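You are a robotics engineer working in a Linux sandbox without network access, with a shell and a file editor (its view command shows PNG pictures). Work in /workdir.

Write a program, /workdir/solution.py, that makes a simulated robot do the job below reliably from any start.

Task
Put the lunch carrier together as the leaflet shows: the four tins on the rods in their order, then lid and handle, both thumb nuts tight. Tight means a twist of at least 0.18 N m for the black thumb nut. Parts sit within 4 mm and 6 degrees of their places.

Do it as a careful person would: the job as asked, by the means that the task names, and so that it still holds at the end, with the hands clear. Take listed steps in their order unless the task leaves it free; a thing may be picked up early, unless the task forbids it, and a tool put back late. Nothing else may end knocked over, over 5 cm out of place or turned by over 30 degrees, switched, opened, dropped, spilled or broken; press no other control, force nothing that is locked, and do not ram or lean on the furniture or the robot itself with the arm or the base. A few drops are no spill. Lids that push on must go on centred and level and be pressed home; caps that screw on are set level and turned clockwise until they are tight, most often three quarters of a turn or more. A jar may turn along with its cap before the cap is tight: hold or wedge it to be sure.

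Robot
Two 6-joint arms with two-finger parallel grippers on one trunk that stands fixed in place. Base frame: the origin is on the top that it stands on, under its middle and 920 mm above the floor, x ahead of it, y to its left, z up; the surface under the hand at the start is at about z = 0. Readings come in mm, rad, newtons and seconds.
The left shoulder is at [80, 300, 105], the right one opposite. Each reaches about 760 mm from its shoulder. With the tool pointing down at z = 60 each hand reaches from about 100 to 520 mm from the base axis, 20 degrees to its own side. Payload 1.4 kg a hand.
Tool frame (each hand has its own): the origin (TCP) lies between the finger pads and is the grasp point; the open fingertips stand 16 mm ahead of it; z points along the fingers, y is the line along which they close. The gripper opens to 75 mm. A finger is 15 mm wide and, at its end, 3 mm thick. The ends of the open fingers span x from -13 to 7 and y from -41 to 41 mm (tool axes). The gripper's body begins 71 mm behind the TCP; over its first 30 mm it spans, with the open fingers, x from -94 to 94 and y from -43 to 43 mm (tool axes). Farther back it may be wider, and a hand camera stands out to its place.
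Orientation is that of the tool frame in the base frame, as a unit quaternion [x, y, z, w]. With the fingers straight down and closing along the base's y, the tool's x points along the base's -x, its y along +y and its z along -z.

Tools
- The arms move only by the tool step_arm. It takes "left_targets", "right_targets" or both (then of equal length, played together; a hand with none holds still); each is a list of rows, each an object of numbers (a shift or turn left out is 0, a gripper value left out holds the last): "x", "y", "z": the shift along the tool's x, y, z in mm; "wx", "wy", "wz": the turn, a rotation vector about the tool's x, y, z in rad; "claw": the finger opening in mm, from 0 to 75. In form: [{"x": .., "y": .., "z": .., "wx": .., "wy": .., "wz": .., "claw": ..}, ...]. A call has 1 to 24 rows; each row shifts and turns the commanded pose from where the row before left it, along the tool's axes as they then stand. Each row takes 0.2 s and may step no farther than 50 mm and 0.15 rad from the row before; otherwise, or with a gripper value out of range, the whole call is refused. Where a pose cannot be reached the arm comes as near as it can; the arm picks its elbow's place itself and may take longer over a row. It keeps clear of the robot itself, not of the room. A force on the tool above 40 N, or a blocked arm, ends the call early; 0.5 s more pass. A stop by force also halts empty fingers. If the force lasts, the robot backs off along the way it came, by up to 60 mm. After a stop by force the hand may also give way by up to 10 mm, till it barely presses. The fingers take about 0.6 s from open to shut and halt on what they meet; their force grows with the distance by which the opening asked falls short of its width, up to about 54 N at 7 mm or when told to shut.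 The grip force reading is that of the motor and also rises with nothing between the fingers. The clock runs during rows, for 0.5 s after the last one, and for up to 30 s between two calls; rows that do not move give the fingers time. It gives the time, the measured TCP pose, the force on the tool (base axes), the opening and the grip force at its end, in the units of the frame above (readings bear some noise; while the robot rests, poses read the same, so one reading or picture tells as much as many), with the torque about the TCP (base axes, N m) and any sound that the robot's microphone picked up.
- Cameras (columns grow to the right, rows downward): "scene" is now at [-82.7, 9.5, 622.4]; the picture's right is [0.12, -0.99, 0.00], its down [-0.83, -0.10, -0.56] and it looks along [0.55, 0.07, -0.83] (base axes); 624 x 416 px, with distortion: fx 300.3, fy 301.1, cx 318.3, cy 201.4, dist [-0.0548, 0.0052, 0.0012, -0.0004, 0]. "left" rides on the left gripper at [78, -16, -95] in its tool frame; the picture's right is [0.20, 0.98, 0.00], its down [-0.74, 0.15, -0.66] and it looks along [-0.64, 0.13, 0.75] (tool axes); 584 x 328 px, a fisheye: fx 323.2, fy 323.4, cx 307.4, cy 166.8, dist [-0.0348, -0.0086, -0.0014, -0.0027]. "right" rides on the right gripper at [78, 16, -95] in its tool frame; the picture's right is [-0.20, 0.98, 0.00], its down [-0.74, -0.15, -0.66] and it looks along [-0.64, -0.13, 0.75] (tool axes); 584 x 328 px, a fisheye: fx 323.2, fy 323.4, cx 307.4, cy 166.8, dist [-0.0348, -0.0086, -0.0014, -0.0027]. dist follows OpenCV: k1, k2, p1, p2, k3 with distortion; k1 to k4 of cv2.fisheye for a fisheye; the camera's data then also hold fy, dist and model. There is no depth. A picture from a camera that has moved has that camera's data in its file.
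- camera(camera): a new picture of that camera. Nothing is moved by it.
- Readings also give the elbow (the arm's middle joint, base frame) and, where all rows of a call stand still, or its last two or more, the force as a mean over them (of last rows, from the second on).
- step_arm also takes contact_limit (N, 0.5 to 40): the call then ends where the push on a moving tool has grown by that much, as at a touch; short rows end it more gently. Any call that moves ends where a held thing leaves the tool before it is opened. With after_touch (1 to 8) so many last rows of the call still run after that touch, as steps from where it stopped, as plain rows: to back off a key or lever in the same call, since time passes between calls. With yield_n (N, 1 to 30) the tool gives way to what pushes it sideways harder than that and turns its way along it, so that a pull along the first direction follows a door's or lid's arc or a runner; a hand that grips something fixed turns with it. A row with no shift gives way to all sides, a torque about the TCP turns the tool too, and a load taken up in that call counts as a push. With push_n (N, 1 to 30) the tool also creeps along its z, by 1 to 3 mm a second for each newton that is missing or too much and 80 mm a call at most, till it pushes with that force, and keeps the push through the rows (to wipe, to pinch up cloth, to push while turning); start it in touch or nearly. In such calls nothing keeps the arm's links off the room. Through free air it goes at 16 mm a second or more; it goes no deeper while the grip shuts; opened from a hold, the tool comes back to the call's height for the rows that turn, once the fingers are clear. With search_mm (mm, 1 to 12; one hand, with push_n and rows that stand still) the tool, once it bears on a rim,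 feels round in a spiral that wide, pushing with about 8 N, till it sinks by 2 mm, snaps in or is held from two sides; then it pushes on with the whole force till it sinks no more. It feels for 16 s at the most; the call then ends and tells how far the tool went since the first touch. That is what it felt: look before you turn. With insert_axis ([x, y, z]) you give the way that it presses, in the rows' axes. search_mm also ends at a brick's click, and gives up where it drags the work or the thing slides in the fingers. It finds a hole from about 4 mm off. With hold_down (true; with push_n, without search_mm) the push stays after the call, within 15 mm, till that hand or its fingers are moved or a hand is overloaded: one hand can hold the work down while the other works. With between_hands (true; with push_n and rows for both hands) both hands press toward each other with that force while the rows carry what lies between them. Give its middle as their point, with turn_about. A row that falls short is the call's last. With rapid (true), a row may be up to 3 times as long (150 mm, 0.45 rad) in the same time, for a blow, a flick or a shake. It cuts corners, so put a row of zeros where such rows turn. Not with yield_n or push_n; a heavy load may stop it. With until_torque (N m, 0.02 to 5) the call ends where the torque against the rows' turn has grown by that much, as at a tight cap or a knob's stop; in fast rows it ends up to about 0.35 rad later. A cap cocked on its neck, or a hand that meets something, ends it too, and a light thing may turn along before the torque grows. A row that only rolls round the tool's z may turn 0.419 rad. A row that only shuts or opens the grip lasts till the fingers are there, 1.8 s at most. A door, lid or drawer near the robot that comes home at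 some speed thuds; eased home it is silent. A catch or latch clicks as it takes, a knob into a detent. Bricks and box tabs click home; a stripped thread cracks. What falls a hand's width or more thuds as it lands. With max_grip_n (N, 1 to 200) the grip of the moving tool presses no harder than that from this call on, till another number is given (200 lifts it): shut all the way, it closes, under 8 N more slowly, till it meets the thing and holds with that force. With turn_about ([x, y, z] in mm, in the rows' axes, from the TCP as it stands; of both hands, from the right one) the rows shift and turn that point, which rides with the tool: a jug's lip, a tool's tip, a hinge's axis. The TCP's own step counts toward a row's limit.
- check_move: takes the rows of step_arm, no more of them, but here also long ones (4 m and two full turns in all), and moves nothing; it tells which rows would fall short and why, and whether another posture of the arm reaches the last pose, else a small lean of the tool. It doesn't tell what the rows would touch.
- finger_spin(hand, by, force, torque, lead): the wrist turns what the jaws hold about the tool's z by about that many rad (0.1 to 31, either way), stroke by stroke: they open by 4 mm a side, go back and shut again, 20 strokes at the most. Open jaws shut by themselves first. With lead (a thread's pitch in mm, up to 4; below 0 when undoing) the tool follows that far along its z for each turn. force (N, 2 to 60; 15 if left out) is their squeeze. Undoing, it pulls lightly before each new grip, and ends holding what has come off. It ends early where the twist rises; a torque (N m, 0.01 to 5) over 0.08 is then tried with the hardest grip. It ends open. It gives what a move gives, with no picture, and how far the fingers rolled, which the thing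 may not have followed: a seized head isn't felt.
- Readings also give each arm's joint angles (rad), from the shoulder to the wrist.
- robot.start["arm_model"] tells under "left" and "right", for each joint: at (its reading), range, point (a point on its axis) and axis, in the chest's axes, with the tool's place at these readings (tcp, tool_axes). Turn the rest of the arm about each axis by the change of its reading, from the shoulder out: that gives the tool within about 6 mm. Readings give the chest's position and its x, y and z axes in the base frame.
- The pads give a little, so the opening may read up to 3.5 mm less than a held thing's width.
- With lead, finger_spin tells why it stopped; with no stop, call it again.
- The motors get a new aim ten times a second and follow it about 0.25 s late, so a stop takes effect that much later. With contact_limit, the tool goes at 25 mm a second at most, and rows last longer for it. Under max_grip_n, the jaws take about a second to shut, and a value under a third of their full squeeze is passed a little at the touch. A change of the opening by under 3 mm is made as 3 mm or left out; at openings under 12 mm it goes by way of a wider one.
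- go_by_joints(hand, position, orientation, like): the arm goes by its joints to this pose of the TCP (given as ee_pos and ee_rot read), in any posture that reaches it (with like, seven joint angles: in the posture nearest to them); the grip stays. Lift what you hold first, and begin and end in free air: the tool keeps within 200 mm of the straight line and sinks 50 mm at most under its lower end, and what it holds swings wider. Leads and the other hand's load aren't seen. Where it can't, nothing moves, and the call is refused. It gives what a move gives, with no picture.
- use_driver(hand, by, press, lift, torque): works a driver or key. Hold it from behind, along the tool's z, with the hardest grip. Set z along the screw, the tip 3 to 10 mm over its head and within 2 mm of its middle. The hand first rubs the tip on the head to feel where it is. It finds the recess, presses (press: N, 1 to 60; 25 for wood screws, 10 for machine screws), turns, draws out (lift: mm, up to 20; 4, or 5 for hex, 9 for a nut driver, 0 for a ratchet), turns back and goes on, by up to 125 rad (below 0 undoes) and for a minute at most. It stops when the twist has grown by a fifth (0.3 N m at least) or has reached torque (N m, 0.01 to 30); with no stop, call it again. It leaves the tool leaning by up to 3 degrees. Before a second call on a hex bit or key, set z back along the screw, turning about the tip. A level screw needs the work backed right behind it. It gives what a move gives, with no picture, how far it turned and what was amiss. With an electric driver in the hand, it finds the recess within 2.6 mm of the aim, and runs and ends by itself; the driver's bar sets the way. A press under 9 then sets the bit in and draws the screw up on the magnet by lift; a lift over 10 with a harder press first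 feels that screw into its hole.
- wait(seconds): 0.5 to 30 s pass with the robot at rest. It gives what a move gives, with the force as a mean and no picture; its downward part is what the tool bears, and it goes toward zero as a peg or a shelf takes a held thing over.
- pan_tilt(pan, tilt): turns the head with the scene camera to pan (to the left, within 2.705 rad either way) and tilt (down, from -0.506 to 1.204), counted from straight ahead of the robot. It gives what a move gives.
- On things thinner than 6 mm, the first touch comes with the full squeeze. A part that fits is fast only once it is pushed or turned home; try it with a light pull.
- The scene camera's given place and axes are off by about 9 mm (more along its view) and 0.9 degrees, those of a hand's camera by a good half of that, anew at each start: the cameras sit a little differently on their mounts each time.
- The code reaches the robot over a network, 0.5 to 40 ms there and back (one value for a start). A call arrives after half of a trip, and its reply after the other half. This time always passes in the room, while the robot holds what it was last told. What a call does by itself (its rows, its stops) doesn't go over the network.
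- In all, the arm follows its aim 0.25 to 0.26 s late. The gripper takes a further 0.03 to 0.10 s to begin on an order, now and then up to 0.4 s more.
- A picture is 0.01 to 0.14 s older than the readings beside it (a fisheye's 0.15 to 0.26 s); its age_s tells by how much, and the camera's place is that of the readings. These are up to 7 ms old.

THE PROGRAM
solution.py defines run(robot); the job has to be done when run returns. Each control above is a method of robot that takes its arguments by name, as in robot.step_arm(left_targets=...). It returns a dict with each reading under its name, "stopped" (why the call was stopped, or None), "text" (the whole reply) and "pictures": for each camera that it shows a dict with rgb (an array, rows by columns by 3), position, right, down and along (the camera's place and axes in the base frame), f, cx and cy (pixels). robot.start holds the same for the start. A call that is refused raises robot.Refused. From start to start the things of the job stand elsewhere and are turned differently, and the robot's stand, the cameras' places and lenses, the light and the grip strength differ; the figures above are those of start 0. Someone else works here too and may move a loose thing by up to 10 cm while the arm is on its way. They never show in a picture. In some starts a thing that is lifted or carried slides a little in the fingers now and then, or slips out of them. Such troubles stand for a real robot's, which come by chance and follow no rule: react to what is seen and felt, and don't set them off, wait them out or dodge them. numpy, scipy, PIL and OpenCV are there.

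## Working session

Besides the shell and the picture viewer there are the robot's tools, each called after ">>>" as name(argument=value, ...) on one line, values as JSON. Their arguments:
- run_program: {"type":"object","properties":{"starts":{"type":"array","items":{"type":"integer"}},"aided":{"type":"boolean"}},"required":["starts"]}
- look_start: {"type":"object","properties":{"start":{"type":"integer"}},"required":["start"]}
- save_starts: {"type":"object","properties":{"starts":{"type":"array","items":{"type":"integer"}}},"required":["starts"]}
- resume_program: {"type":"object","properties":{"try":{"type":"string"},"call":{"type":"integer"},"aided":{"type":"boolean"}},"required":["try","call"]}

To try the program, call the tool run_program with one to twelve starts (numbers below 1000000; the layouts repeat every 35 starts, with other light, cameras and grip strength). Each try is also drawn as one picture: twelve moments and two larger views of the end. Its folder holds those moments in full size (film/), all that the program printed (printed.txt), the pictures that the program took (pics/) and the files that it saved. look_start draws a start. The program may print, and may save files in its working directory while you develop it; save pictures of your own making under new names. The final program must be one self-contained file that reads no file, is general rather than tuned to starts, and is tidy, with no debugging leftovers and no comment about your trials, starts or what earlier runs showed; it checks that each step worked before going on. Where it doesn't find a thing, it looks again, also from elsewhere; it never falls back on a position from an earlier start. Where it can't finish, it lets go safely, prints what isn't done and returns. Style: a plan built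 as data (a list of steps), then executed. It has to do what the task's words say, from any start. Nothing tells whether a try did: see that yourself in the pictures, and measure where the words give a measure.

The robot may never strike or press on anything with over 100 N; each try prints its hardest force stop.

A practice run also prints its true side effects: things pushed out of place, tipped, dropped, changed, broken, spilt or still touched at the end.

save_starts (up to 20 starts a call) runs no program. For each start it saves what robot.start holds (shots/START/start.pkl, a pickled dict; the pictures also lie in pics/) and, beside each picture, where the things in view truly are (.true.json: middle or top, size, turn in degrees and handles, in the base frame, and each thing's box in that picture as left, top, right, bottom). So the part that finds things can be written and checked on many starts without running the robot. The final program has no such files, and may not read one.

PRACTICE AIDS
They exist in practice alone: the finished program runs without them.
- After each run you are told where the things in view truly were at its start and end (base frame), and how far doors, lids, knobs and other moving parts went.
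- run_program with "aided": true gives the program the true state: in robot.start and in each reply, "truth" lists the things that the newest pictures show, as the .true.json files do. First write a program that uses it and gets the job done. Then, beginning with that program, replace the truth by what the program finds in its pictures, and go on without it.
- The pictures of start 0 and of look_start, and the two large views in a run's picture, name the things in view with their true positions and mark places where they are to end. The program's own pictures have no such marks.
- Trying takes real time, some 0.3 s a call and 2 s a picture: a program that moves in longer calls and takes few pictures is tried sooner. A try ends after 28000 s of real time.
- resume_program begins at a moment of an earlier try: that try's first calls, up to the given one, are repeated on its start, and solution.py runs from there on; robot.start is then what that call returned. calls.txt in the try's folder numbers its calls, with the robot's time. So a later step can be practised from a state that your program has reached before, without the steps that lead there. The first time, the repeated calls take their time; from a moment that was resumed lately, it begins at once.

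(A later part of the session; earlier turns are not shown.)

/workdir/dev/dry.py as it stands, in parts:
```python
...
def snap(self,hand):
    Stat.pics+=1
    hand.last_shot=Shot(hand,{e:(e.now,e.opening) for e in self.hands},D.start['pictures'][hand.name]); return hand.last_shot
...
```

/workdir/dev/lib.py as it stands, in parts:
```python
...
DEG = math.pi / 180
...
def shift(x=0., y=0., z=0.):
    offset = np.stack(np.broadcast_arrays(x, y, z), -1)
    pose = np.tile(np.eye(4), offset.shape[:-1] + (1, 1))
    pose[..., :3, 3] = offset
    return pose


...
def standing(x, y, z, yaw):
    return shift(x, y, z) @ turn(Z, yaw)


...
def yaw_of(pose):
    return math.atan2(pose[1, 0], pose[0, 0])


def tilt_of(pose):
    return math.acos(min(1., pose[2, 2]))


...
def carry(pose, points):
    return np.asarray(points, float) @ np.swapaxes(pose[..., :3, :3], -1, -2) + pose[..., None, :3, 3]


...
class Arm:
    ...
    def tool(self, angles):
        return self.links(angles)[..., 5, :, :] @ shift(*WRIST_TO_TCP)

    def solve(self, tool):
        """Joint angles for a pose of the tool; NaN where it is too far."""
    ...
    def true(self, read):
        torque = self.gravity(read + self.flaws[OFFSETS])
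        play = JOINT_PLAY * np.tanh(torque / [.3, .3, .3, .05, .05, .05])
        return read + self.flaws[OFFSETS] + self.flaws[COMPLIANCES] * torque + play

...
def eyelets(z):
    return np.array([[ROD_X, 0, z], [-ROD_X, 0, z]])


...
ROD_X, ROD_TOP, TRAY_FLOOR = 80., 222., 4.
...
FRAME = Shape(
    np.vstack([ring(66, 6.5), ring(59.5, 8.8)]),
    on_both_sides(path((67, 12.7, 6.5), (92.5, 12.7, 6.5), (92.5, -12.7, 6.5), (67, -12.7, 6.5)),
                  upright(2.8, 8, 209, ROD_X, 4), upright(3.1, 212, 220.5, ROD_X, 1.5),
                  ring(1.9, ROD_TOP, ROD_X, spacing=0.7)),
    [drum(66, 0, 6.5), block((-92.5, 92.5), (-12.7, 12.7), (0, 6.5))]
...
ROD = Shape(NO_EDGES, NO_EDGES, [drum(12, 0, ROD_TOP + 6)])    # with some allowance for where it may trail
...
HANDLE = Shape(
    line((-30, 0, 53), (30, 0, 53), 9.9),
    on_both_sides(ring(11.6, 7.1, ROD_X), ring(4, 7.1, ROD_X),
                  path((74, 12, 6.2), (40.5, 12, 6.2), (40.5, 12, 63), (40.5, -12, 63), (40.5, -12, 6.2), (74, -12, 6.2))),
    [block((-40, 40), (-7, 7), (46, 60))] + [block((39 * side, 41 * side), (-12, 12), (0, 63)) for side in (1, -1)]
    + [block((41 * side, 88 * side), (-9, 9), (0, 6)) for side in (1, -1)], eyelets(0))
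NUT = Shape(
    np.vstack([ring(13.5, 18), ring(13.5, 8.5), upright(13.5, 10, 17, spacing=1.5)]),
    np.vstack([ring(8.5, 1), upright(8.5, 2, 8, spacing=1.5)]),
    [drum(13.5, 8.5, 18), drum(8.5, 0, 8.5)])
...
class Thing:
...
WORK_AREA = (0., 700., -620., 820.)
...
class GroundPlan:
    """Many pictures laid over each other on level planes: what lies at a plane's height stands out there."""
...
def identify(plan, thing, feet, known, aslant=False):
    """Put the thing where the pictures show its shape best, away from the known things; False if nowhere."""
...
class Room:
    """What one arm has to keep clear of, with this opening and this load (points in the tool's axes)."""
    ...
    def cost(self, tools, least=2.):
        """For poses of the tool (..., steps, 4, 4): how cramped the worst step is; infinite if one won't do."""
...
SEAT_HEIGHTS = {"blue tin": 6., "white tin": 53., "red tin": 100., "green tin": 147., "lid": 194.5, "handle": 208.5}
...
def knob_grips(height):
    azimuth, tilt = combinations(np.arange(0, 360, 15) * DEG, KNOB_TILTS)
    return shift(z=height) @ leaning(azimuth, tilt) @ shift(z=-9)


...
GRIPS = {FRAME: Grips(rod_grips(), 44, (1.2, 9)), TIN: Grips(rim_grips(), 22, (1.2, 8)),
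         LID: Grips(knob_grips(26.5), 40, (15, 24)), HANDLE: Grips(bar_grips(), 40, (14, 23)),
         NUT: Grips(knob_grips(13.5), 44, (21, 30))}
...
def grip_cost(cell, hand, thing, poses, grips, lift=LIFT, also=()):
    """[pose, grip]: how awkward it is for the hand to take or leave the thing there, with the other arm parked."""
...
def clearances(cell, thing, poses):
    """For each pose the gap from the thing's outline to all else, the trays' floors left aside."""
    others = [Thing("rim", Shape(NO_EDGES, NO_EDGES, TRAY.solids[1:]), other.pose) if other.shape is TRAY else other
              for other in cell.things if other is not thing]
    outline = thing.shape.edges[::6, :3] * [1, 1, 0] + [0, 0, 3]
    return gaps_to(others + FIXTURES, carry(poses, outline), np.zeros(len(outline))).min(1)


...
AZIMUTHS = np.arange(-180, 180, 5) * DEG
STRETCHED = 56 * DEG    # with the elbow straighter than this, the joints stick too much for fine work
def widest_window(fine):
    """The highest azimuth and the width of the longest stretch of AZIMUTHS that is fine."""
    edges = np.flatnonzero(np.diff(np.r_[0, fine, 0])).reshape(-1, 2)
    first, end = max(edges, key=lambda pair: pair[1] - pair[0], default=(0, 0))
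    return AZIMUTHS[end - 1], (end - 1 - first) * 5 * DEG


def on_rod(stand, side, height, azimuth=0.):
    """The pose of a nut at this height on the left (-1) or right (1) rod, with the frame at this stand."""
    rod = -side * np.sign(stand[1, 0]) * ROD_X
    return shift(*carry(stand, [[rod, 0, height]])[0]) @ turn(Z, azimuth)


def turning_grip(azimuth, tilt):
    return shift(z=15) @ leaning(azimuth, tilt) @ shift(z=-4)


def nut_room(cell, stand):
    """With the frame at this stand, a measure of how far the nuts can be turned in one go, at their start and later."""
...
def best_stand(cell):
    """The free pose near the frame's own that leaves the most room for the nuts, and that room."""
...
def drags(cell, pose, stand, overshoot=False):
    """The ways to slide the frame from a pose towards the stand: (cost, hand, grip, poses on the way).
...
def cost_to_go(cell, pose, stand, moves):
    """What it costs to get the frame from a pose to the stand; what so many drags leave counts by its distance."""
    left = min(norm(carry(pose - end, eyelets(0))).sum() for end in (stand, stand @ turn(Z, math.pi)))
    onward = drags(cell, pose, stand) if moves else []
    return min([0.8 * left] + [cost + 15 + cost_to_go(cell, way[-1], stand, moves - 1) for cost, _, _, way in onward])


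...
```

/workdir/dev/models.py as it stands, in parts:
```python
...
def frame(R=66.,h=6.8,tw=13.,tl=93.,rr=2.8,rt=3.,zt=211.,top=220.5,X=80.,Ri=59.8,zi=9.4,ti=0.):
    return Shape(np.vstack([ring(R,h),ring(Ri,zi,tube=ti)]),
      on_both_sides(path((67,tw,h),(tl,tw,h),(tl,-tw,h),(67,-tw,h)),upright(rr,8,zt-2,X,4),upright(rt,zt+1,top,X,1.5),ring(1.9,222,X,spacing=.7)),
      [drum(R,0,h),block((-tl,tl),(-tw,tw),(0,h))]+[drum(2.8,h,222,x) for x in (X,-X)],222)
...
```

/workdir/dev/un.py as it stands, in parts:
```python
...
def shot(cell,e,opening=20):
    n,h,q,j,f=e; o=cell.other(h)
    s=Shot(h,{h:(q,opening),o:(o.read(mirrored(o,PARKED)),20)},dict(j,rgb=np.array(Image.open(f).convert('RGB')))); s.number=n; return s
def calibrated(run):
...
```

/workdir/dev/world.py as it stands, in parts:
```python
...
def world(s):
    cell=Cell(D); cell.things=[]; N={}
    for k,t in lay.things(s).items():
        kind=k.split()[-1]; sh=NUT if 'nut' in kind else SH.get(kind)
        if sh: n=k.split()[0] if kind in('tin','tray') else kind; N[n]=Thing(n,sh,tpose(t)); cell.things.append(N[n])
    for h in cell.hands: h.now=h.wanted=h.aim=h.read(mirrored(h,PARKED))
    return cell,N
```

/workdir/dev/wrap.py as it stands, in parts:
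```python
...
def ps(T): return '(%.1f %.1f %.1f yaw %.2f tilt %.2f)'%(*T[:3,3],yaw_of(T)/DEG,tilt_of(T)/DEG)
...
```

View /tmp/top.png

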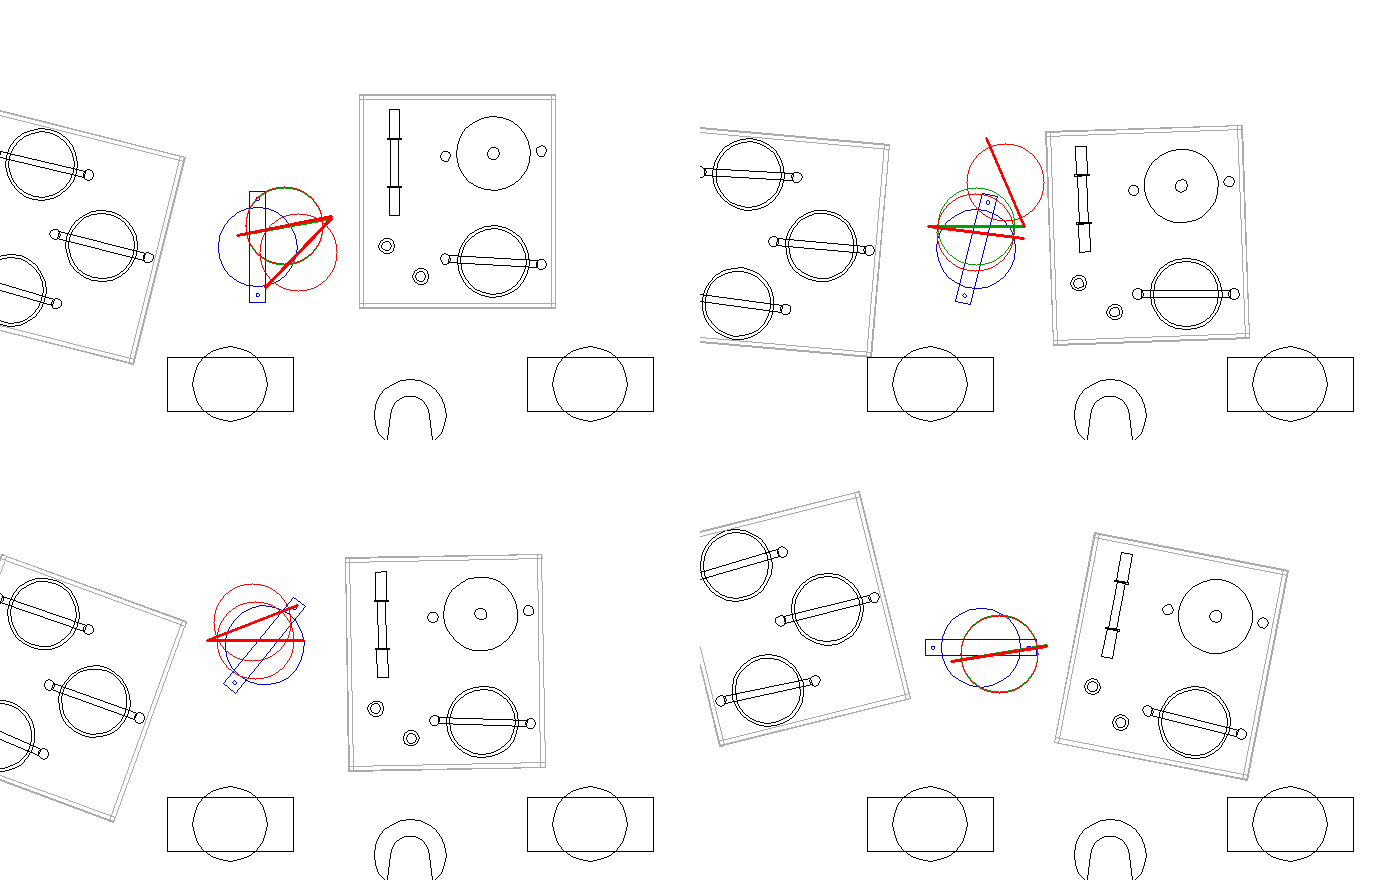

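```bash
cd /workdir; export OMP_NUM_THREADS=1; cat > dev/t66.py <<'E'
from un import *
run=sys.argv[1]; cell,E=calibrated(run); last=int(sys.argv[2]); print('frame',ps(cell.frame.pose))
E=[e for e in E if e[0]<last][28:]; grp=[]; 
def flush():
    global grp
    if len(grp)>15:
        shots=[shot(cell,e) for e in grp]; others=[t for t in cell.things if t is not cell.frame]
        ok=identify(GroundPlan(shots,WORK_AREA),cell.frame,[0],others); print('  seen',ok,grp[0][0],ps(cell.frame.pose),carry(cell.frame.pose,eyelets(0))[:,:2].round().tolist(),flush=True)
    grp=[]
for e in E:
    T=e[1].tool(e[1].true(e[2]))
    if T[2,3]>240: grp.append(e)
    else: flush(); print(e[0],e[1].name,T[:3,3].round(),'az %.0f tilt %.0f'%(math.atan2(T[1,2],T[0,2])/DEG,180-tilt_of(T)/DEG),(e[2]/DEG).round())
flush()
E
grep -n . runs/029_start125/calls.txt | awk '$2>2150 && $2<2200' | head -3; time python3 dev/t66.py 029_start125 1150
```

```text
938:938 2150.7 s step_arm
939:939 2150.7 s camera
940:940 2153.0 s step_arm
frame (285.1 226.9 0.6 yaw 166.16 tilt 0.00)
86 left [337. 250. 132.] az -59 tilt 58 [ 14. -18. 130.  41. -57.  60.]
89 left [351. 227. 117.] az -60 tilt 58 [  8. -17. 133.  30. -54.  52.]
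  seen True 102 (300.8 287.4 0.3 yaw 33.56 tilt 0.00) [[367.0, 332.0], [234.0, 243.0]]
173 left [319. 340. 135.] az -12 tilt 58 [ 25. -42. 145.  23. -33.  22.]
176 left [336. 337. 118.] az -10 tilt 58 [ 20. -38. 148.  15. -27.  18.]
  seen True 189 (306.3 210.0 0.2 yaw 160.03 tilt 0.00) [[231.0, 237.0], [382.0, 183.0]]
258 left [362. 226. 134.] az -65 tilt 58 [  8. -11. 124.  40. -57.  60.]
261 left [371. 205. 117.] az -65 tilt 58 [  3. -10. 127.  30. -54.  53.]
  seen True 272 (302.1 289.4 0.3 yaw 36.16 tilt 0.00) [[367.0, 337.0], [238.0, 242.0]]
339 left [320. 341. 134.] az -9 tilt 58 [ 23. -43. 146.  22. -29.  19.]
342 left [335. 340. 117.] az -8 tilt 58 [ 20. -39. 148.  14. -25.  16.]
  seen True 354 (307.6 208.0 0.3 yaw 160.66 tilt 0.00) [[232.0, 235.0], [383.0, 182.0]]
421 left [363. 225. 134.] az -64 tilt 58 [  8. -12. 125.  38. -56.  58.]
424 left [373. 204. 118.] az -65 tilt 58 [  3. -10. 127.  29. -54.  51.]
  seen True 435 (305.7 287.0 0.3 yaw 38.63 tilt 0.00) [[368.0, 337.0], [243.0, 237.0]]
564 left [323. 355. 134.] az -21 tilt 58 [ 34. -33. 140.  29. -46.  38.]
567 left [346. 345. 119.] az -22 tilt 58 [ 27. -29. 142.  19. -42.  32.]
  seen True 580 (305.8 201.5 0.2 yaw 162.57 tilt 0.00) [[229.0, 225.0], [382.0, 178.0]]
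645 left [361. 220. 135.] az -62 tilt 58 [  6. -14. 126.  35. -55.  54.]
648 left [370. 199. 118.] az -63 tilt 58 [  1. -12. 129.  25. -52.  47.]
  seen True 659 (307.6 281.3 0.2 yaw 41.10 tilt 0.00) [[368.0, 334.0], [247.0, 229.0]]
723 left [322. 349. 134.] az -19 tilt 58 [ 31. -36. 142.  26. -42.  33.]
726 left [346. 342. 118.] az -19 tilt 58 [ 26. -31. 143.  17. -39.  28.]
  seen True 738 (307.4 197.7 0.1 yaw 167.67 tilt 0.00) [[229.0, 215.0], [386.0, 181.0]]
803 left [361. 220. 135.] az -57 tilt 58 [  5. -17. 130.  29. -52.  46.]
806 left [374. 201. 117.] az -58 tilt 58 [  0. -14. 132.  20. -49.  41.]
  seen True 817 (310.2 275.0 0.3 yaw 43.17 tilt 0.00) [[369.0, 330.0], [252.0, 220.0]]
880 left [322. 342. 135.] az -17 tilt 58 [ 28. -38. 143.  25. -39.  28.]
883 left [345. 336. 119.] az -17 tilt 58 [ 23. -33. 144.  16. -35.  25.]
  seen True 896 (306.4 192.1 0.1 yaw 172.00 tilt 0.00) [[227.0, 203.0], [386.0, 181.0]]
1022 left [357. 219. 134.] az -53 tilt 58 [  4. -21. 134.  24. -48.  39.]
1025 left [373. 200. 117.] az -53 tilt 58 [ -1. -17. 135.  15. -44.  34.]
  seen True 1039 (321.3 258.1 0.3 yaw 42.50 tilt 0.00) [[380.0, 312.0], [262.0, 204.0]]
1103 left [251. 250. 103.] az -78 tilt 58 [ 23. -15. 133.  76. -59. 108.]
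1106 left [257. 225.  88.] az -76 tilt 58 [ 14. -21. 140.  59. -60.  90.]
real	2m10.715s
user	2m3.419s
sys	0m4.653s
```

```bash
cd /workdir; export OMP_NUM_THREADS=1; cat > dev/t67.py <<'E'
from un import *
cell,E=calibrated('029_start125'); np.set_printoptions(precision=0,suppress=True,linewidth=160)
for t in cell.things: print(t.name,ps(t.pose))
t=time.time(); st,r=best_stand(cell); print(ps(st),r/DEG,time.time()-t)
for x in (300,322,344,366,388):
    print(x,' | '.join('%d: %s'%(y,' '.join('%d/%d'%(clearances(cell,cell.frame,standing(x,y,0,a*DEG)[None])[0],nut_room(cell,standing(x,y,0,a*DEG))/DEG) for a in (80,90,100,115))) for y in (212,227,242,257)))
for P in (cell.frame.pose,standing(300.8,287.4,0,33.56*DEG)):
    cell.frame.pose=P; t=time.time()
    for rod in (80,-80):
        own=GRIPS[FRAME].poses; own=own[own[:,0,3]*rod>0]
        print('rod',carry(P,[[rod,0,0]])[0],[(h.name,np.isfinite(c:=grip_cost(cell,h,cell.frame,P[None],own,1,[Thing('rod',ROD,P@shift(-rod))])).sum(),c.min()) for h in cell.hands])
    for c,h,g,w in drags(cell,cell.frame.pose,st,True):
        print('  ',round(c),h.name[0],'rod',(w[0]@g)[:2,3],'to',(w[-1]@g)[:2,3],'end',w[-1][:2,3],round(yaw_of(w[-1])/DEG),'gap',clearances(cell,cell.frame,w[1:]).min().round(),'togo',round(cost_to_go(cell,w[-1],st,1)))
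    print(time.time()-t)
E
python3 dev/t67.py
```

```text
blue tin (406.4 606.7 4.1 yaw 86.93 tilt 0.00)
white tin (212.9 -124.0 4.4 yaw 90.09 tilt 0.00)
red tin (190.6 623.3 4.3 yaw 83.47 tilt 0.00)
green tin (288.6 485.1 4.3 yaw 85.35 tilt 0.00)
lid (392.8 -115.1 3.7 yaw 95.81 tilt 0.00)
frame (285.1 226.9 0.6 yaw 166.16 tilt 0.00)
handle (369.3 49.4 3.8 yaw 2.86 tilt 0.00)
first nut (229.1 55.6 3.9 yaw 0.00 tilt 0.00)
second nut (182.1 -4.9 4.0 yaw 0.00 tilt 0.00)
tray (293.3 549.6 -1.2 yaw 85.52 tilt 0.00)
tray (309.3 -57.9 -0.5 yaw 92.80 tilt 0.00)
(366.0 256.9 0.0 yaw 90.00 tilt 0.00) 40.0 1.2790532112121582
300 212: 14/35 14/40 14/45 19/40 | 227: 29/30 29/35 29/45 34/-20 | 242: 40/25 40/19 40/0 40/-20 | 257: 35/25 35/19 36/0 40/-20
322 212: 13/35 13/45 13/49 18/-20 | 227: 28/35 28/29 28/0 33/-20 | 242: 40/30 40/19 40/10 40/-20 | 257: 33/30 33/29 35/10 40/-10
344 212: 12/40 11/29 12/0 17/-20 | 227: 27/35 26/29 27/10 32/-20 | 242: 40/35 40/29 40/10 40/-10 | 257: 32/30 32/29 33/19 40/-10
366 212: 11/40 10/29 11/10 16/-20 | 227: 26/40 25/29 26/10 31/-10 | 242: 40/35 40/29 40/19 40/-10 | 257: 30/35 30/40 31/19 39/0
388 212: 9/45 9/29 10/10 15/-20 | 227: 24/40 24/29 25/10 30/-10 | 242: 39/40 39/40 40/19 40/-10 | 257: 28/35 28/40 30/19 37/0
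rod [207. 246.   1.] [('left', np.int64(0), np.float64(inf)), ('right', np.int64(21), np.float64(2849.808951795018))]
rod [363. 208.   1.] [('left', np.int64(17), np.float64(196.0000000000001)), ('right', np.int64(16), np.float64(4337.309691409414))]
   124 r rod [208. 243.] to [364. 335.] end [389. 260.] 106 gap 29.0 togo 30
   14 l rod [361. 210.] to [364. 338.] end [297. 296.] -150 gap 24.0 togo 128
   14 l rod [361. 206.] to [364. 176.] end [293. 209.] 156 gap 39.0 togo 140
4.639708995819092
rod [367. 332.   0.] [('left', np.int64(16), np.float64(196.0000000000001)), ('right', np.int64(4), np.float64(14707.76303773052))]
rod [234. 243.   0.] [('left', np.int64(2), np.float64(852.2817819196657)), ('right', np.int64(24), np.float64(3105.36021400249))]
   14 l rod [365. 332.] to [365. 179.] end [291. 204.] -19 gap 33.0 togo 148
   61 l rod [365. 332.] to [508. 108.] end [444. 151.] -35 gap -1.0 togo 131
   95 r rod [232. 241.] to [365.  15.] end [353.  96.] 98 gap -2.0 togo 259
4.667980194091797
```

```bash
cd /workdir; grep -E '^(  G|turners)' runs/025_start55/printed.txt | awk 'NR<=45' | cut -c1-200; echo; grep -E '^(  G|  S|turners)' runs/028_start90/printed.txt | awk 'NR<=44' | cut -c1-200
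```

```text
turners [('left', 75, -8, 50), ('right', 85, 77, 50)]
  G [1091] l left4.50 b3.1 off[ 3.1 -1.2] o25.8 | r left4.50 b0.9 off[1.8 0.1] o25.5 yaw 80.3 TRUE (399 308 229 y139 t0) (396 293 344 y-175 t0) (368 151 229 y-121 t0) (306 90 215 y-139 t0)
  G [1097] l left4.36 b1.9 off[0.3 0.1] o25.8 | r left4.36 b-0.1 off[0.1 0.9] o25.5 yaw 80.2 TRUE (396 309 228 y89 t0) (396 293 344 y-175 t0) (368 152 228 y-171 t0) (306 90 215 y-139 t0)
  G [1103] l left4.22 b2.6 off[4.9 2.3] o25.5 | r left4.23 b0.9 off[-1.5  4. ] o25.8 yaw 78.8 TRUE (400 312 228 y41 t0) (396 293 344 y-175 t0) (365 156 228 y141 t0) (306 90 215 y-139 t0)
  G [1109] l left4.08 b2.6 off[3.7 2.5] o25.8 | r left4.09 b1.7 off[-0.9  3.5] o25.2 yaw 79.1 TRUE (399 312 228 y-8 t0) (396 293 344 y-175 t0) (365 156 228 y93 t0) (306 90 215 y-139 t0)
  G [1115] l left3.94 b2.0 off[2.4 3.2] o25.5 | r left3.96 b0.8 off[-1.   3.6] o25.8 yaw 79.1 TRUE (399 312 228 y-57 t0) (396 293 344 y-175 t0) (365 156 228 y45 t0) (306 90 215 y-139 t0)
  G [1121] l left3.80 b2.1 off[5.7 1.6] o25.8 | r left3.82 b2.4 off[-1.5  3.9] o25.5 yaw 78.4 TRUE (401 311 228 y-104 t0) (396 293 344 y-175 t0) (365 156 228 y-4 t0) (306 90 215 y-139 t0)
  G [1127] l left3.66 b2.5 off[2.3 4.2] o25.8 | r left3.69 b1.2 off[-2.   3.6] o25.5 yaw 79.3 TRUE (398 312 228 y-154 t0) (396 293 344 y-175 t0) (364 156 228 y-51 t0) (306 90 215 y-139 t0)
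  G [1133] l left3.52 b1.9 off[4.  3.1] o25.5 | r left3.55 b2.8 off[-2.5  4.9] o25.8 yaw 78.1 TRUE (400 313 228 y158 t0) (396 293 344 y-175 t0) (363 157 228 y-100 t0) (306 90 215 y-139 t0)
  G [1139] l left3.38 b2.7 off[5.3 2.8] o25.8 | r left3.42 b0.1 off[-2.4  3.6] o25.2 yaw 78.4 TRUE (401 312 227 y109 t0) (396 293 344 y-175 t0) (364 157 227 y-147 t0) (306 90 215 y-139 t0)
  G [1145] l left3.24 b1.5 off[2.6 5. ] o25.8 | r left3.29 b2.5 off[-3.2  7.2] o25.8 yaw 78.2 TRUE (399 315 227 y59 t0) (396 293 344 y-175 t0) (362 159 227 y166 t0) (306 90 215 y-139 t0)
  G [1151] l left3.10 b0.7 off[5.1 3.9] o25.5 | r left3.15 b1.5 off[-3.4  6.3] o25.5 yaw 77.7 TRUE (401 314 227 y12 t0) (396 293 344 y-175 t0) (362 159 227 y118 t0) (306 90 215 y-139 t0)
  G [1157] l left2.96 b1.9 off[5.  3.9] o25.8 | r left3.02 b2.0 off[-3.8  6.6] o25.8 yaw 77.8 TRUE (400 314 227 y-38 t0) (396 293 344 y-175 t0) (362 158 227 y72 t0) (306 90 215 y-139 t0)
  G [1163] l left2.82 b0.7 off[3.3 3.9] o25.5 | r left2.89 b1.7 off[-3.9  6.3] o25.8 yaw 77.8 TRUE (399 314 227 y-86 t0) (396 293 344 y-175 t0) (361 158 227 y24 t0) (306 90 215 y-139 t0)
  G [1169] l left2.68 b2.4 off[4.2 3.8] o25.8 | r left2.75 b1.8 off[-3.6  6.1] o25.5 yaw 78.3 TRUE (399 313 227 y-130 t0) (396 293 344 y-175 t0) (362 158 227 y-22 t0) (306 90 215 y-139 t0)
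  G [1175] l left2.54 b0.8 off[2.6 5.3] o25.5 | r left2.62 b1.1 off[-5.   6.7] o25.8 yaw 78.0 TRUE (398 314 227 y-179 t0) (396 293 344 y-175 t0) (361 158 227 y-71 t0) (306 90 215 y-139 t0)
  G [1181] l left2.40 b1.9 off[5.6 4.1] o25.5 | r left2.48 b2.3 off[-4.9  8.1] o25.2 yaw 77.0 TRUE (401 313 227 y135 t0) (396 293 344 y-175 t0) (360 159 227 y-119 t0) (306 90 215 y-139 t0)
  G [1187] l left2.26 b1.0 off[3.1 4.2] o25.8 | r left2.35 b2.6 off[-5.2  8.3] o25.8 yaw 77.7 TRUE (399 314 226 y87 t0) (396 293 344 y-175 t0) (360 159 226 y-168 t0) (306 90 215 y-139 t0)
  G [1193] l left2.12 b1.3 off[5.2 4.8] o25.5 | r left2.22 b0.2 off[-5.4  6.7] o25.8 yaw 77.3 TRUE (400 313 226 y42 t0) (396 293 344 y-175 t0) (360 158 226 y144 t0) (306 90 215 y-139 t0)
  G [1199] l left1.98 b-0.8 off[2.8 5. ] o25.8 | r left2.08 b2.2 off[-6.6  8.6] o25.5 yaw 76.9 TRUE (400 314 226 y-8 t0) (396 293 344 y-175 t0) (358 160 226 y99 t0) (306 90 215 y-139 t0)
  G [1205] l left1.85 b2.3 off[6.3 4.6] o25.5 | r left1.95 b1.2 off[-7.  9.] o25.8 yaw 76.6 TRUE (402 314 226 y-49 t0) (396 293 344 y-175 t0) (358 160 226 y48 t0) (306 90 215 y-139 t0)
  G [1211] l left1.71 b0.7 off[3.8 6.1] o25.8 | r left1.81 b1.0 off[-8.   9.2] o25.2 yaw 76.6 TRUE (400 315 226 y-99 t0) (396 293 344 y-175 t0) (357 161 226 y0 t0) (306 90 215 y-139 t0)
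  G [1217] l left1.57 b2.0 off[6.  5.5] o25.5 | r left1.68 b2.1 off[-8.1 10.2] o25.8 yaw 76.0 TRUE (401 315 226 y-147 t0) (396 293 344 y-175 t0) (357 161 226 y-48 t0) (306 90 215 y-139 t0)
turners [('left', 75, -12, 45), ('right', 85, 77, 45)]
  G [1247] l left1.43 b4.5 off[ 4.5 -1. ] o25.8 | r left1.54 b0.4 off[1.1 0.2] o25.8 yaw 72.8 TRUE (401 316 226 y164 t0) (396 293 344 y-175 t0) (355 163 226 y-96 t0) (306 90 215 y-139 t0)
  G [1253] l left1.30 b-1.1 off[-2.4  2. ] o25.5 | r left1.42 b-2.1 off[-1.8  1.9] o25.5 yaw 72.2 TRUE (399 319 225 y120 t0) (396 293 344 y-175 t0) (352 166 225 y-141 t0) (306 90 215 y-139 t0)
  G [1259] l left1.18 b1.5 off[7.3 2.4] o25.8 | r left1.30 b1.2 off[-2.2  6. ] o25.5 yaw 69.9 TRUE (408 319 225 y77 t0) (396 293 344 y-175 t0) (350 170 225 y177 t0) (306 90 215 y-139 t0)
  G [1265] l left1.05 b0.8 off[3.5 3.6] o25.2 | r left1.18 b2.8 off[-2.8  6.4] o25.8 yaw 70.8 TRUE (406 320 225 y33 t0) (396 293 344 y-175 t0) (350 170 225 y136 t0) (306 90 215 y-139 t0)
  G [1271] l left0.92 b3.9 off[6.2 1.4] o25.8 | r left1.06 b0.3 off[-2.8  3.9] o25.2 yaw 70.5 TRUE (408 318 225 y-7 t0) (396 293 344 y-175 t0) (350 169 225 y93 t0) (306 90 215 y-139 t0)
  G [1277] l left0.80 b0.7 off[3.7 4.1] o25.5 | r left0.95 b2.0 off[-4.9  7.3] o25.8 yaw 70.4 TRUE (405 321 225 y-51 t0) (396 293 344 y-175 t0) (348 172 225 y51 t0) (306 90 215 y-139 t0)
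  G [1286] l left0.67 b1.6 off[3. 5.] o25.5 | r left0.83 b0.5 off[-4.5  8.3] o25.5 yaw 70.4 TRUE (405 322 225 y-91 t0) (396 293 344 y-175 t0) (347 172 225 y8 t0) (306 90 215 y-139 t0)
  G [1295] l left0.55 b-1.1 off[3.7 4.9] o25.8 | r left0.71 b-1.4 off[-5.1  6.7] o25.8 yaw 69.7 TRUE (406 321 225 y-130 t0) (396 293 344 y-175 t0) (347 173 225 y-36 t0) (306 90 215 y-139 t0)
  G [1304] l left0.42 b1.4 off[4.5 4.5] o25.8 | r left0.59 b1.2 off[-5.2  7.9] o25.8 yaw 69.8 TRUE (406 321 225 y-161 t0) (396 293 344 y-175 t0) (347 173 225 y-78 t0) (306 90 215 y-139 t0)
  G [1313] l left0.30 b-1.2 off[3.7 5.2] o25.5 | r left0.47 b-0.6 off[-5.9  8.3] o25.5 yaw 69.1 TRUE (406 322 225 y156 t0) (396 293 344 y-175 t0) (346 174 225 y-120 t0) (306 90 215 y-139 t0)
  G [1322] l left0.17 b-0.9 off[4.4 6.4] o25.5 | r left0.35 b1.3 off[-6.2 10.3] o25.8 yaw 68.9 TRUE (407 323 224 y115 t0) (396 293 344 y-175 t0) (345 175 224 y-161 t0) (306 90 215 y-139 t0)
  G [1331] l left0.05 b1.3 off[7.1 5.8] o25.8 | r left0.23 b0.3 off[-7.  10.7] o25.5 yaw 68.3 TRUE (408 323 224 y77 t0) (396 293 344 y-175 t0) (345 176 224 y159 t0) (306 90 215 y-139 t0)
turners [('left', 75, -22, 35), ('right', 85, 75, 35)]
  G [1367] l left-0.08 b-0.3 off[-0.5  0.5] o25.8 | r left0.11 b-2.1 off[-0.8 -1. ] o25.5 yaw 67.1 TRUE (407 324 224 y32 t0) (396 293 344 y-175 t0) (343 177 224 y116 t0) (306 90 215 y-139 t0)
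  G [1376] l left-0.17 b1.2 off[4.  2.6] o25.5 | r left0.01 b-0.0 off[-1.9  4.2] o25.8 yaw 65.5 TRUE (411 326 224 y-2 t0) (396 293 344 y-175 t0) (341 182 224 y82 t0) (306 90 215 y-139 t0)
  G [1385] l left-0.27 b0.8 off[0.7 3.3] o25.5 | r left-0.08 b-1.1 off[-2.8  3.9] o25.8 yaw 66.3 TRUE (408 327 224 y-36 t0) (396 293 344 y-175 t0) (341 182 224 y50 t0) (306 90 215 y-139 t0)
  G [1394] l left-0.37 b0.4 off[3.7 3. ] o25.5 | r left-0.18 b-0.7 off[-2.1  4.6] o25.8 yaw 65.4 TRUE (411 326 224 y-69 t0) (396 293 344 y-175 t0) (340 183 224 y18 t0) (306 90 215 y-139 t0)
  G [1403] l left-0.47 b1.5 off[0.8 3.7] o25.5 | r left-0.27 b-1.0 off[-2.5  5.1] o25.8 yaw 66.2 TRUE (408 327 224 y-101 t0) (396 293 344 y-175 t0) (340 182 224 y-16 t0) (306 90 215 y-139 t0)
  G [1412] l left-0.56 b-0.0 off[1.8 3.5] o25.5 | r left-0.36 b-1.2 off[-2.1  5.2] o25.8 yaw 65.6 TRUE (410 327 224 y-128 t0) (396 293 344 y-175 t0) (340 183 224 y-48 t0) (306 90 215 y-139 t0)
  G [1421] l left-0.66 b1.5 off[1.9 3.1] o25.5 | r left-0.46 b0.7 off[-2.4  5.5] o25.8 yaw 65.9 TRUE (409 327 224 y-159 t0) (396 293 344 y-175 t0) (340 183 224 y-76 t0) (306 90 215 y-139 t0)
  G [1430] l left-0.76 b0.6 off[2.4 4.1] o25.5 | r left-0.55 b-2.1 off[-2.9  6. ] o25.8 yaw 65.2 TRUE (411 327 224 y172 t0) (396 293 344 y-175 t0) (339 184 224 y-108 t0) (306 90 215 y-139 t0)

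turners [('left', 75, -8, 45), ('right', 85, 82, 45)]
  G [1164] l left4.50 b-1.8 off[-2.3  0.6] o25.7 | r left4.50 b-1.4 off[ 0.8 -1.9] o25.7 yaw 80.6 TRUE (381 331 228 y90 t0) (299 238 253 y121 t16) (355 173 229 y-163 t0)
  S [1166] lim 0.30 l 45:-8 | r 43:0 -> loose ['l', 'r']
  G [1170] l left4.38 b2.0 off[6.2 6. ] o25.7 | r left4.38 b-0.3 off[-6.5  4.4] o25.1 yaw 77.0 TRUE (389 336 228 y56 t0) (299 238 253 y121 t16) (347 181 228 y155 t0)
  S [1172] lim 0.30 l 44:2 | r 44:-2 -> loose ['l', 'r']
  G [1176] l left4.25 b-0.2 off[0.7 4. ] o25.4 | r left4.25 b-0.0 off[-4.   1.3] o25.7 yaw 79.2 TRUE (383 335 228 y12 t0) (299 238 253 y121 t16) (350 178 228 y110 t0)
  S [1178] lim 0.30 l 44:0 | r 44:0 -> loose ['l', 'r']
  G [1182] l left4.13 b-0.7 off[0.5 3.8] o25.7 | r left4.13 b0.6 off[-2.   0.5] o25.4 yaw 80.0 TRUE (383 335 228 y-31 t0) (299 238 253 y121 t16) (352 178 228 y65 t0)
  S [1184] lim 0.30 l 44:-4 | r 43:0 -> loose ['l', 'r']
  G [1188] l left4.00 b0.2 off[4.6 6.1] o25.7 | r left4.01 b-0.3 off[-5.5  3.9] o25.7 yaw 77.2 TRUE (388 337 228 y-64 t0) (299 238 253 y121 t16) (348 182 228 y22 t0)
  S [1190] lim 0.30 l 44:0 | r 44:2 -> loose ['l', 'r']
  G [1194] l left3.88 b-1.2 off[0.3 5. ] o25.7 | r left3.88 b1.4 off[-3.2  2.1] o25.1 yaw 79.9 TRUE (383 336 228 y-104 t0) (299 238 253 y121 t16) (351 179 228 y-21 t0)
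  S [1196] lim 0.30 l 44:-1 | r 43:1 -> loose ['l', 'r']
  G [1200] l left3.75 b-0.4 off[4.4 6.5] o25.4 | r left3.76 b0.3 off[-5.   4.3] o25.7 yaw 77.3 TRUE (388 337 228 y-144 t0) (299 238 253 y121 t16) (349 182 228 y-65 t0)
  S [1202] lim 0.30 l 44:2 | r 44:0 -> loose ['l', 'r']
  G [1206] l left3.63 b0.2 off[2.4 5.6] o25.7 | r left3.64 b1.7 off[-4.2  2.7] o25.4 yaw 79.0 TRUE (383 337 228 y176 t0) (299 238 253 y121 t16) (349 181 228 y-108 t0)
  S [1208] lim 0.30 l 44:0 | r 44:-3 -> loose ['l', 'r']
  G [1212] l left3.51 b-2.6 off[-0.2  6.3] o25.7 | r left3.52 b0.7 off[-4.4  3. ] o25.7 yaw 78.9 TRUE (383 337 228 y135 t0) (299 238 253 y121 t16) (350 180 228 y-155 t0)
  S [1214] lim 0.30 l 44:0 | r 42:-1 -> loose ['l', 'r']
  G [1218] l left3.38 b0.2 off[5.6 7.4] o25.4 | r left3.40 b1.6 off[-5.1  5.7] o25.4 yaw 77.1 TRUE (389 338 228 y93 t0) (299 238 253 y121 t16) (349 183 227 y163 t0)
  S [1220] lim 0.30 l 45:-2 | r 42:0 -> loose ['l', 'r']
  G [1224] l left3.25 b-0.7 off[4.1 7.7] o25.7 | r left3.28 b2.2 off[-5.9  6.3] o25.7 yaw 77.3 TRUE (387 339 227 y55 t0) (299 238 253 y121 t16) (348 184 227 y120 t0)
  S [1226] lim 0.30 l 44:-6 | r 42:0 -> loose ['l', 'r']
  G [1230] l left3.13 b0.9 off[5.1 8.9] o25.7 | r left3.16 b0.5 off[-7.1  6.8] o25.7 yaw 76.8 TRUE (388 339 227 y25 t0) (299 238 253 y121 t16) (347 184 227 y77 t0)
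  S [1232] lim 0.30 l 44:-1 | r 42:0 -> loose ['l', 'r']
  G [1236] l left3.01 b0.7 off[6.3 9.5] o25.4 | r left3.04 b0.6 off[-8.4  8.4] o25.4 yaw 76.0 TRUE (388 341 227 y-18 t0) (299 238 253 y121 t16) (346 186 227 y35 t0)
  S [1238] lim 0.30 l 44:-4 | r 42:4 -> loose ['l', 'r']
turners [('left', 75, -12, 40), ('right', 85, 80, 40)]
  G [1266] l left2.88 b0.3 off[0.6 0.2] o25.4 | r left2.92 b-4.5 off[-1.3 -3. ] o25.4 yaw 74.2 TRUE (389 342 227 y-63 t0) (299 238 253 y121 t16) (344 188 227 y-8 t0)
  S [1268] lim 0.30 l 40:-4 | r 41:-4 -> loose ['l', 'r']
  G [1272] l left2.77 b-0.0 off[0.8 1.9] o25.7 | r left2.81 b-1.8 off[ 0.5 -3.7] o25.4 yaw 74.5 TRUE (389 343 227 y-101 t0) (299 238 253 y121 t16) (343 189 227 y-49 t0)
  S [1274] lim 0.30 l 40:-4 | r 41:-8 -> loose ['l', 'r']
  G [1278] l left2.66 b0.6 off[1.7 1.8] o25.7 | r left2.69 b-0.7 off[ 1.7 -2.6] o25.4 yaw 74.4 TRUE (390 343 227 y-141 t0) (299 238 253 y121 t16) (345 190 227 y-91 t0)
  S [1280] lim 0.30 l 39:0 | r 40:-4 -> loose ['l', 'r']
  G [1284] l left2.55 b1.8 off[4.  4.3] o25.4 | r left2.58 b-0.8 off[1.2 0.1] o25.7 yaw 73.4 TRUE (392 345 227 y-180 t0) (299 238 253 y121 t16) (346 192 227 y-131 t0)
  S [1286] lim 0.30 l 39:-4 | r 40:-1 -> loose ['l', 'r']
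  G [1290] l left2.44 b2.8 off[4.6 3.9] o25.4 | r left2.47 b3.0 off[2.3 2.3] o25.4 yaw 73.8 TRUE (392 345 227 y150 t0) (299 238 253 y121 t16) (346 192 226 y-170 t0)
  S [1292] lim 0.30 l 40:0 | r 40:-4 -> loose ['l', 'r']
  G [1296] l left2.32 b4.2 off[6.5 1. ] o25.4 | r left2.36 b0.0 off[ 1.2 -1.1] o25.4 yaw 73.1 TRUE (394 343 227 y122 t0) (299 238 253 y121 t16) (344 191 226 y151 t0)
  S [1298] lim 0.30 l 40:-5 | r 40:-4 -> loose ['l', 'r']
  G [1302] l left2.21 b1.7 off[3.6 3.4] o25.4 | r left2.25 b1.2 off[2.  1.6] o25.7 yaw 73.8 TRUE (392 346 226 y87 t0) (299 238 253 y121 t16) (346 192 226 y111 t0)
  S [1304] lim 0.30 l 40:-5 | r 40:-3 -> loose ['l', 'r']
  G [1308] l left2.10 b2.4 off[4.7 1.8] o25.7 | r left2.14 b-0.6 off[ 1.7 -1.5] o25.4 yaw 73.3 TRUE (394 344 226 y57 t0) (299 238 253 y121 t16) (345 192 226 y71 t0)
  S [1310] lim 0.30 l 40:-3 | r 40:-8 -> loose ['l', 'r']
```

```bash
cd /workdir; export OMP_NUM_THREADS=1; cat dev/world.py; cat dev/dry3.py; cat dev/ed.py; cat > dev/t68.py <<'E'
from dry import *
import re
for s in map(int,sys.argv[1:]):
    cell,N=world(s); cell.frame=N['frame']
    for h in cell.hands: h.claw=h.opening=20; snap(cell,h)
    def parts(stand):
        handle=Thing("handle", HANDLE, stand @ shift(z=SEAT_HEIGHTS["handle"])); out=[]
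        def width(hand, side, grip, heights):
            tools = shift(z=heights) @ (on_rod(stand, side, ROD_TOP, AZIMUTHS) @ grip)[:, None]
            bent = np.nan_to_num(hand.solve(tools[:, 0])[:, 2]) > STRETCHED
            return round(widest_window(bent & np.isfinite(Room(hand, GRIPS[NUT].opening, [handle]).cost(tools, 3)))[1]/DEG)
        for hand in cell.hands:
            out+=[max(width(each, hand.side, knob_grips(13.5)[3], [-8, 18]) for each in cell.hands),max(width(hand, hand.side, turning_grip(0, tilt * DEG), [-8, -3]) for tilt in (55, 65, 75))]
        return '%2d,%3d;%2d,%2d'%tuple(out)
    for y in (205,225,245):
        for x in (280,300,322,344,366,388): print(y,x,'g%2d'%clearances(cell,cell.frame,standing(x,y,0,90*DEG)[None])[0],' | '.join(parts(standing(x,y,0,a*DEG)) for a in (60,70,80,90,100,110,120)))
E
python3 dev/t68.py 20
```

```text
from dv import *
import lay
SH={'tin':TIN,'frame':FRAME,'lid':LID,'handle':HANDLE,'tray':TRAY}
class Dummy:
    def __init__(s): s.start=pickle.load(open('shots/0/start.pkl','rb'))
D=Dummy()
def world(s):
    cell=Cell(D); cell.things=[]; N={}
    for k,t in lay.things(s).items():
        kind=k.split()[-1]; sh=NUT if 'nut' in kind else SH.get(kind)
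        if sh: n=k.split()[0] if kind in('tin','tray') else kind; N[n]=Thing(n,sh,tpose(t)); cell.things.append(N[n])
    for h in cell.hands: h.now=h.wanted=h.aim=h.read(mirrored(h,PARKED))
    return cell,N
# dry run with the plan's retries
from dry import *
def dry3(s):
    cell,N=world(s); Stat.rows=Stat.calls=Stat.pics=0; Stat.log=[]; t0=time.time(); D.Refused=KeyError
    for t in cell.things: t.name=NAMES.get(t.name,t.name)
    cell.frame=N['frame']
    for h in cell.hands: h.claw=h.opening=20; snap(cell,h)
    lib.print=lambda *a: Stat.log.append('<'+' '.join(map(str,a))+'>') if a[0]!='Done:' else None
    def nuts(cell): T=go_to_nuts(cell); Stat.log+=['W%d'%(T[0].width/DEG+.5)]
    for step in PLAN[1:-2]+[('nuts',nuts),PLAN[-1]]:
        if not carry_out(cell,*step): Stat.log.append('FAIL'); break
    print(s,cell.frame.pose[:2,3].round().astype(int),' '.join(Stat.log),'| %ds robot %ds cpu'%(Stat.rows*.2+Stat.calls*.5,time.time()-t0),flush=True)
for s in sys.argv[1:]: dry3(int(s))
def sub(f,a,b,n=1):
    f='/workdir/'+f; s=open(f).read(); assert s.count(a)>=1,(f,a); open(f,'w').write(s.replace(a,b) if n==0 else s.replace(a,b,n))
def cut(f,a,b,new):
    f='/workdir/'+f; s=open(f).read(); i=s.index(a); j=s.index(b,i) if b else len(s); open(f,'w').write(s[:i]+new+s[j:])
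205 280 g12 15, 35;75,125 | 25, 40;80,130 | 30, 45;80,130 | 35, 55;75,125 | 45, 60;65,120 | 50, 65;60,105 | 60, 65;40,95
205 300 g12 20, 35;70,130 | 25, 45;70,125 | 35, 50;70,125 | 40, 55;65,125 | 50, 65;55,115 | 55, 70;45,105 | 65, 75;25,90
205 322 g11 20, 40;65,125 | 25, 45;65,125 | 35, 55;60,120 | 45, 60;55,125 | 50, 70;45,110 | 60, 75;25,100 | 70, 85;-5,90
205 344 g10 20, 40;50,120 | 30, 50;50,120 | 35, 55;45,125 | 45, 65;35,120 | 55, 75;20,110 | 65, 80;-5,95 | 75, 90;-5,85
205 366 g 9 20, 40;45,120 | 30, 50;35,120 | 40, 60;30,120 | 45, 65;15,120 | 55, 75; 5,105 | 65, 85; 0,95 | 75, 95;-5,80
205 388 g 9 20, 45;45,115 | 30, 50;35,120 | 40, 60;25,115 | 50, 70;20,115 | 60, 80;10,100 | 70, 85; 0,90 | 80, 95;-5,75
225 280 g32 10, 30;65,125 | 20, 35;65,125 | 25, 40;60,120 | 30, 45;55,125 | 40, 55;45,120 | 45, 60;35,105 | 55, 60;-5,95
225 300 g32 15, 30;55,125 | 20, 40;55,120 | 30, 45;55,125 | 35, 50;45,120 | 45, 60;30,115 | 50, 65; 5,105 | 60, 75;-5,90
225 322 g31 15, 35;40,120 | 25, 40;45,125 | 30, 50;40,120 | 40, 55;30,120 | 45, 65; 5,110 | 55, 70; 0,100 | 65, 80;-5,85
225 344 g30 15, 35;40,115 | 25, 45;35,120 | 35, 50;25,115 | 40, 60;15,115 | 50, 70;10,110 | 60, 75; 0,95 | 70, 85;-5,80
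225 366 g29 15, 40;45,120 | 25, 45;35,115 | 35, 55;30,115 | 45, 65;20,110 | 55, 70;10,105 | 60, 80; 0,90 | 70, 90;-5,80
225 388 g29 15, 40;50,115 | 25, 50;40,110 | 35, 55;30,110 | 45, 65;20,105 | 55, 75;10,100 | 65, 85; 0,85 | 75, 95;-5,75
245 280 g40  5, 25;40,120 | 15, 30;45,120 | 20, 35;40,120 | 25, 45;30,120 | 35, 50;15,115 | 40, 55;-5,105 | 50, 55;-5,90
245 300 g40 10, 30;35,115 | 15, 35;30,120 | 25, 40;20,120 | 30, 50;15,115 | 40, 55; 5,115 | 45, 60; 0,100 | 55, 70;-5,90
245 322 g40 10, 30;40,120 | 20, 40;30,115 | 25, 45;25,115 | 35, 55;15,115 | 45, 60;10,110 | 50, 70; 0,95 | 60, 75;-5,85
245 344 g39 15, 35;45,115 | 20, 40;35,115 | 30, 50;30,110 | 40, 55;20,110 | 45, 65;10,105 | 55, 75; 5,95 | 65, 80;-5,80
245 366 g38 15, 35;50,110 | 20, 45;40,110 | 30, 50;30,105 | 40, 60;20,105 | 50, 70;15,100 | 60, 75; 5,90 | 70, 85;-5,75
245 388 g36 15, 35;50,105 | 25, 45;40,105 | 30, 55;35,105 | 40, 60;25,100 | 50, 70;15,95 | 60, 80; 5,85 | 70, 90;-5,70
```

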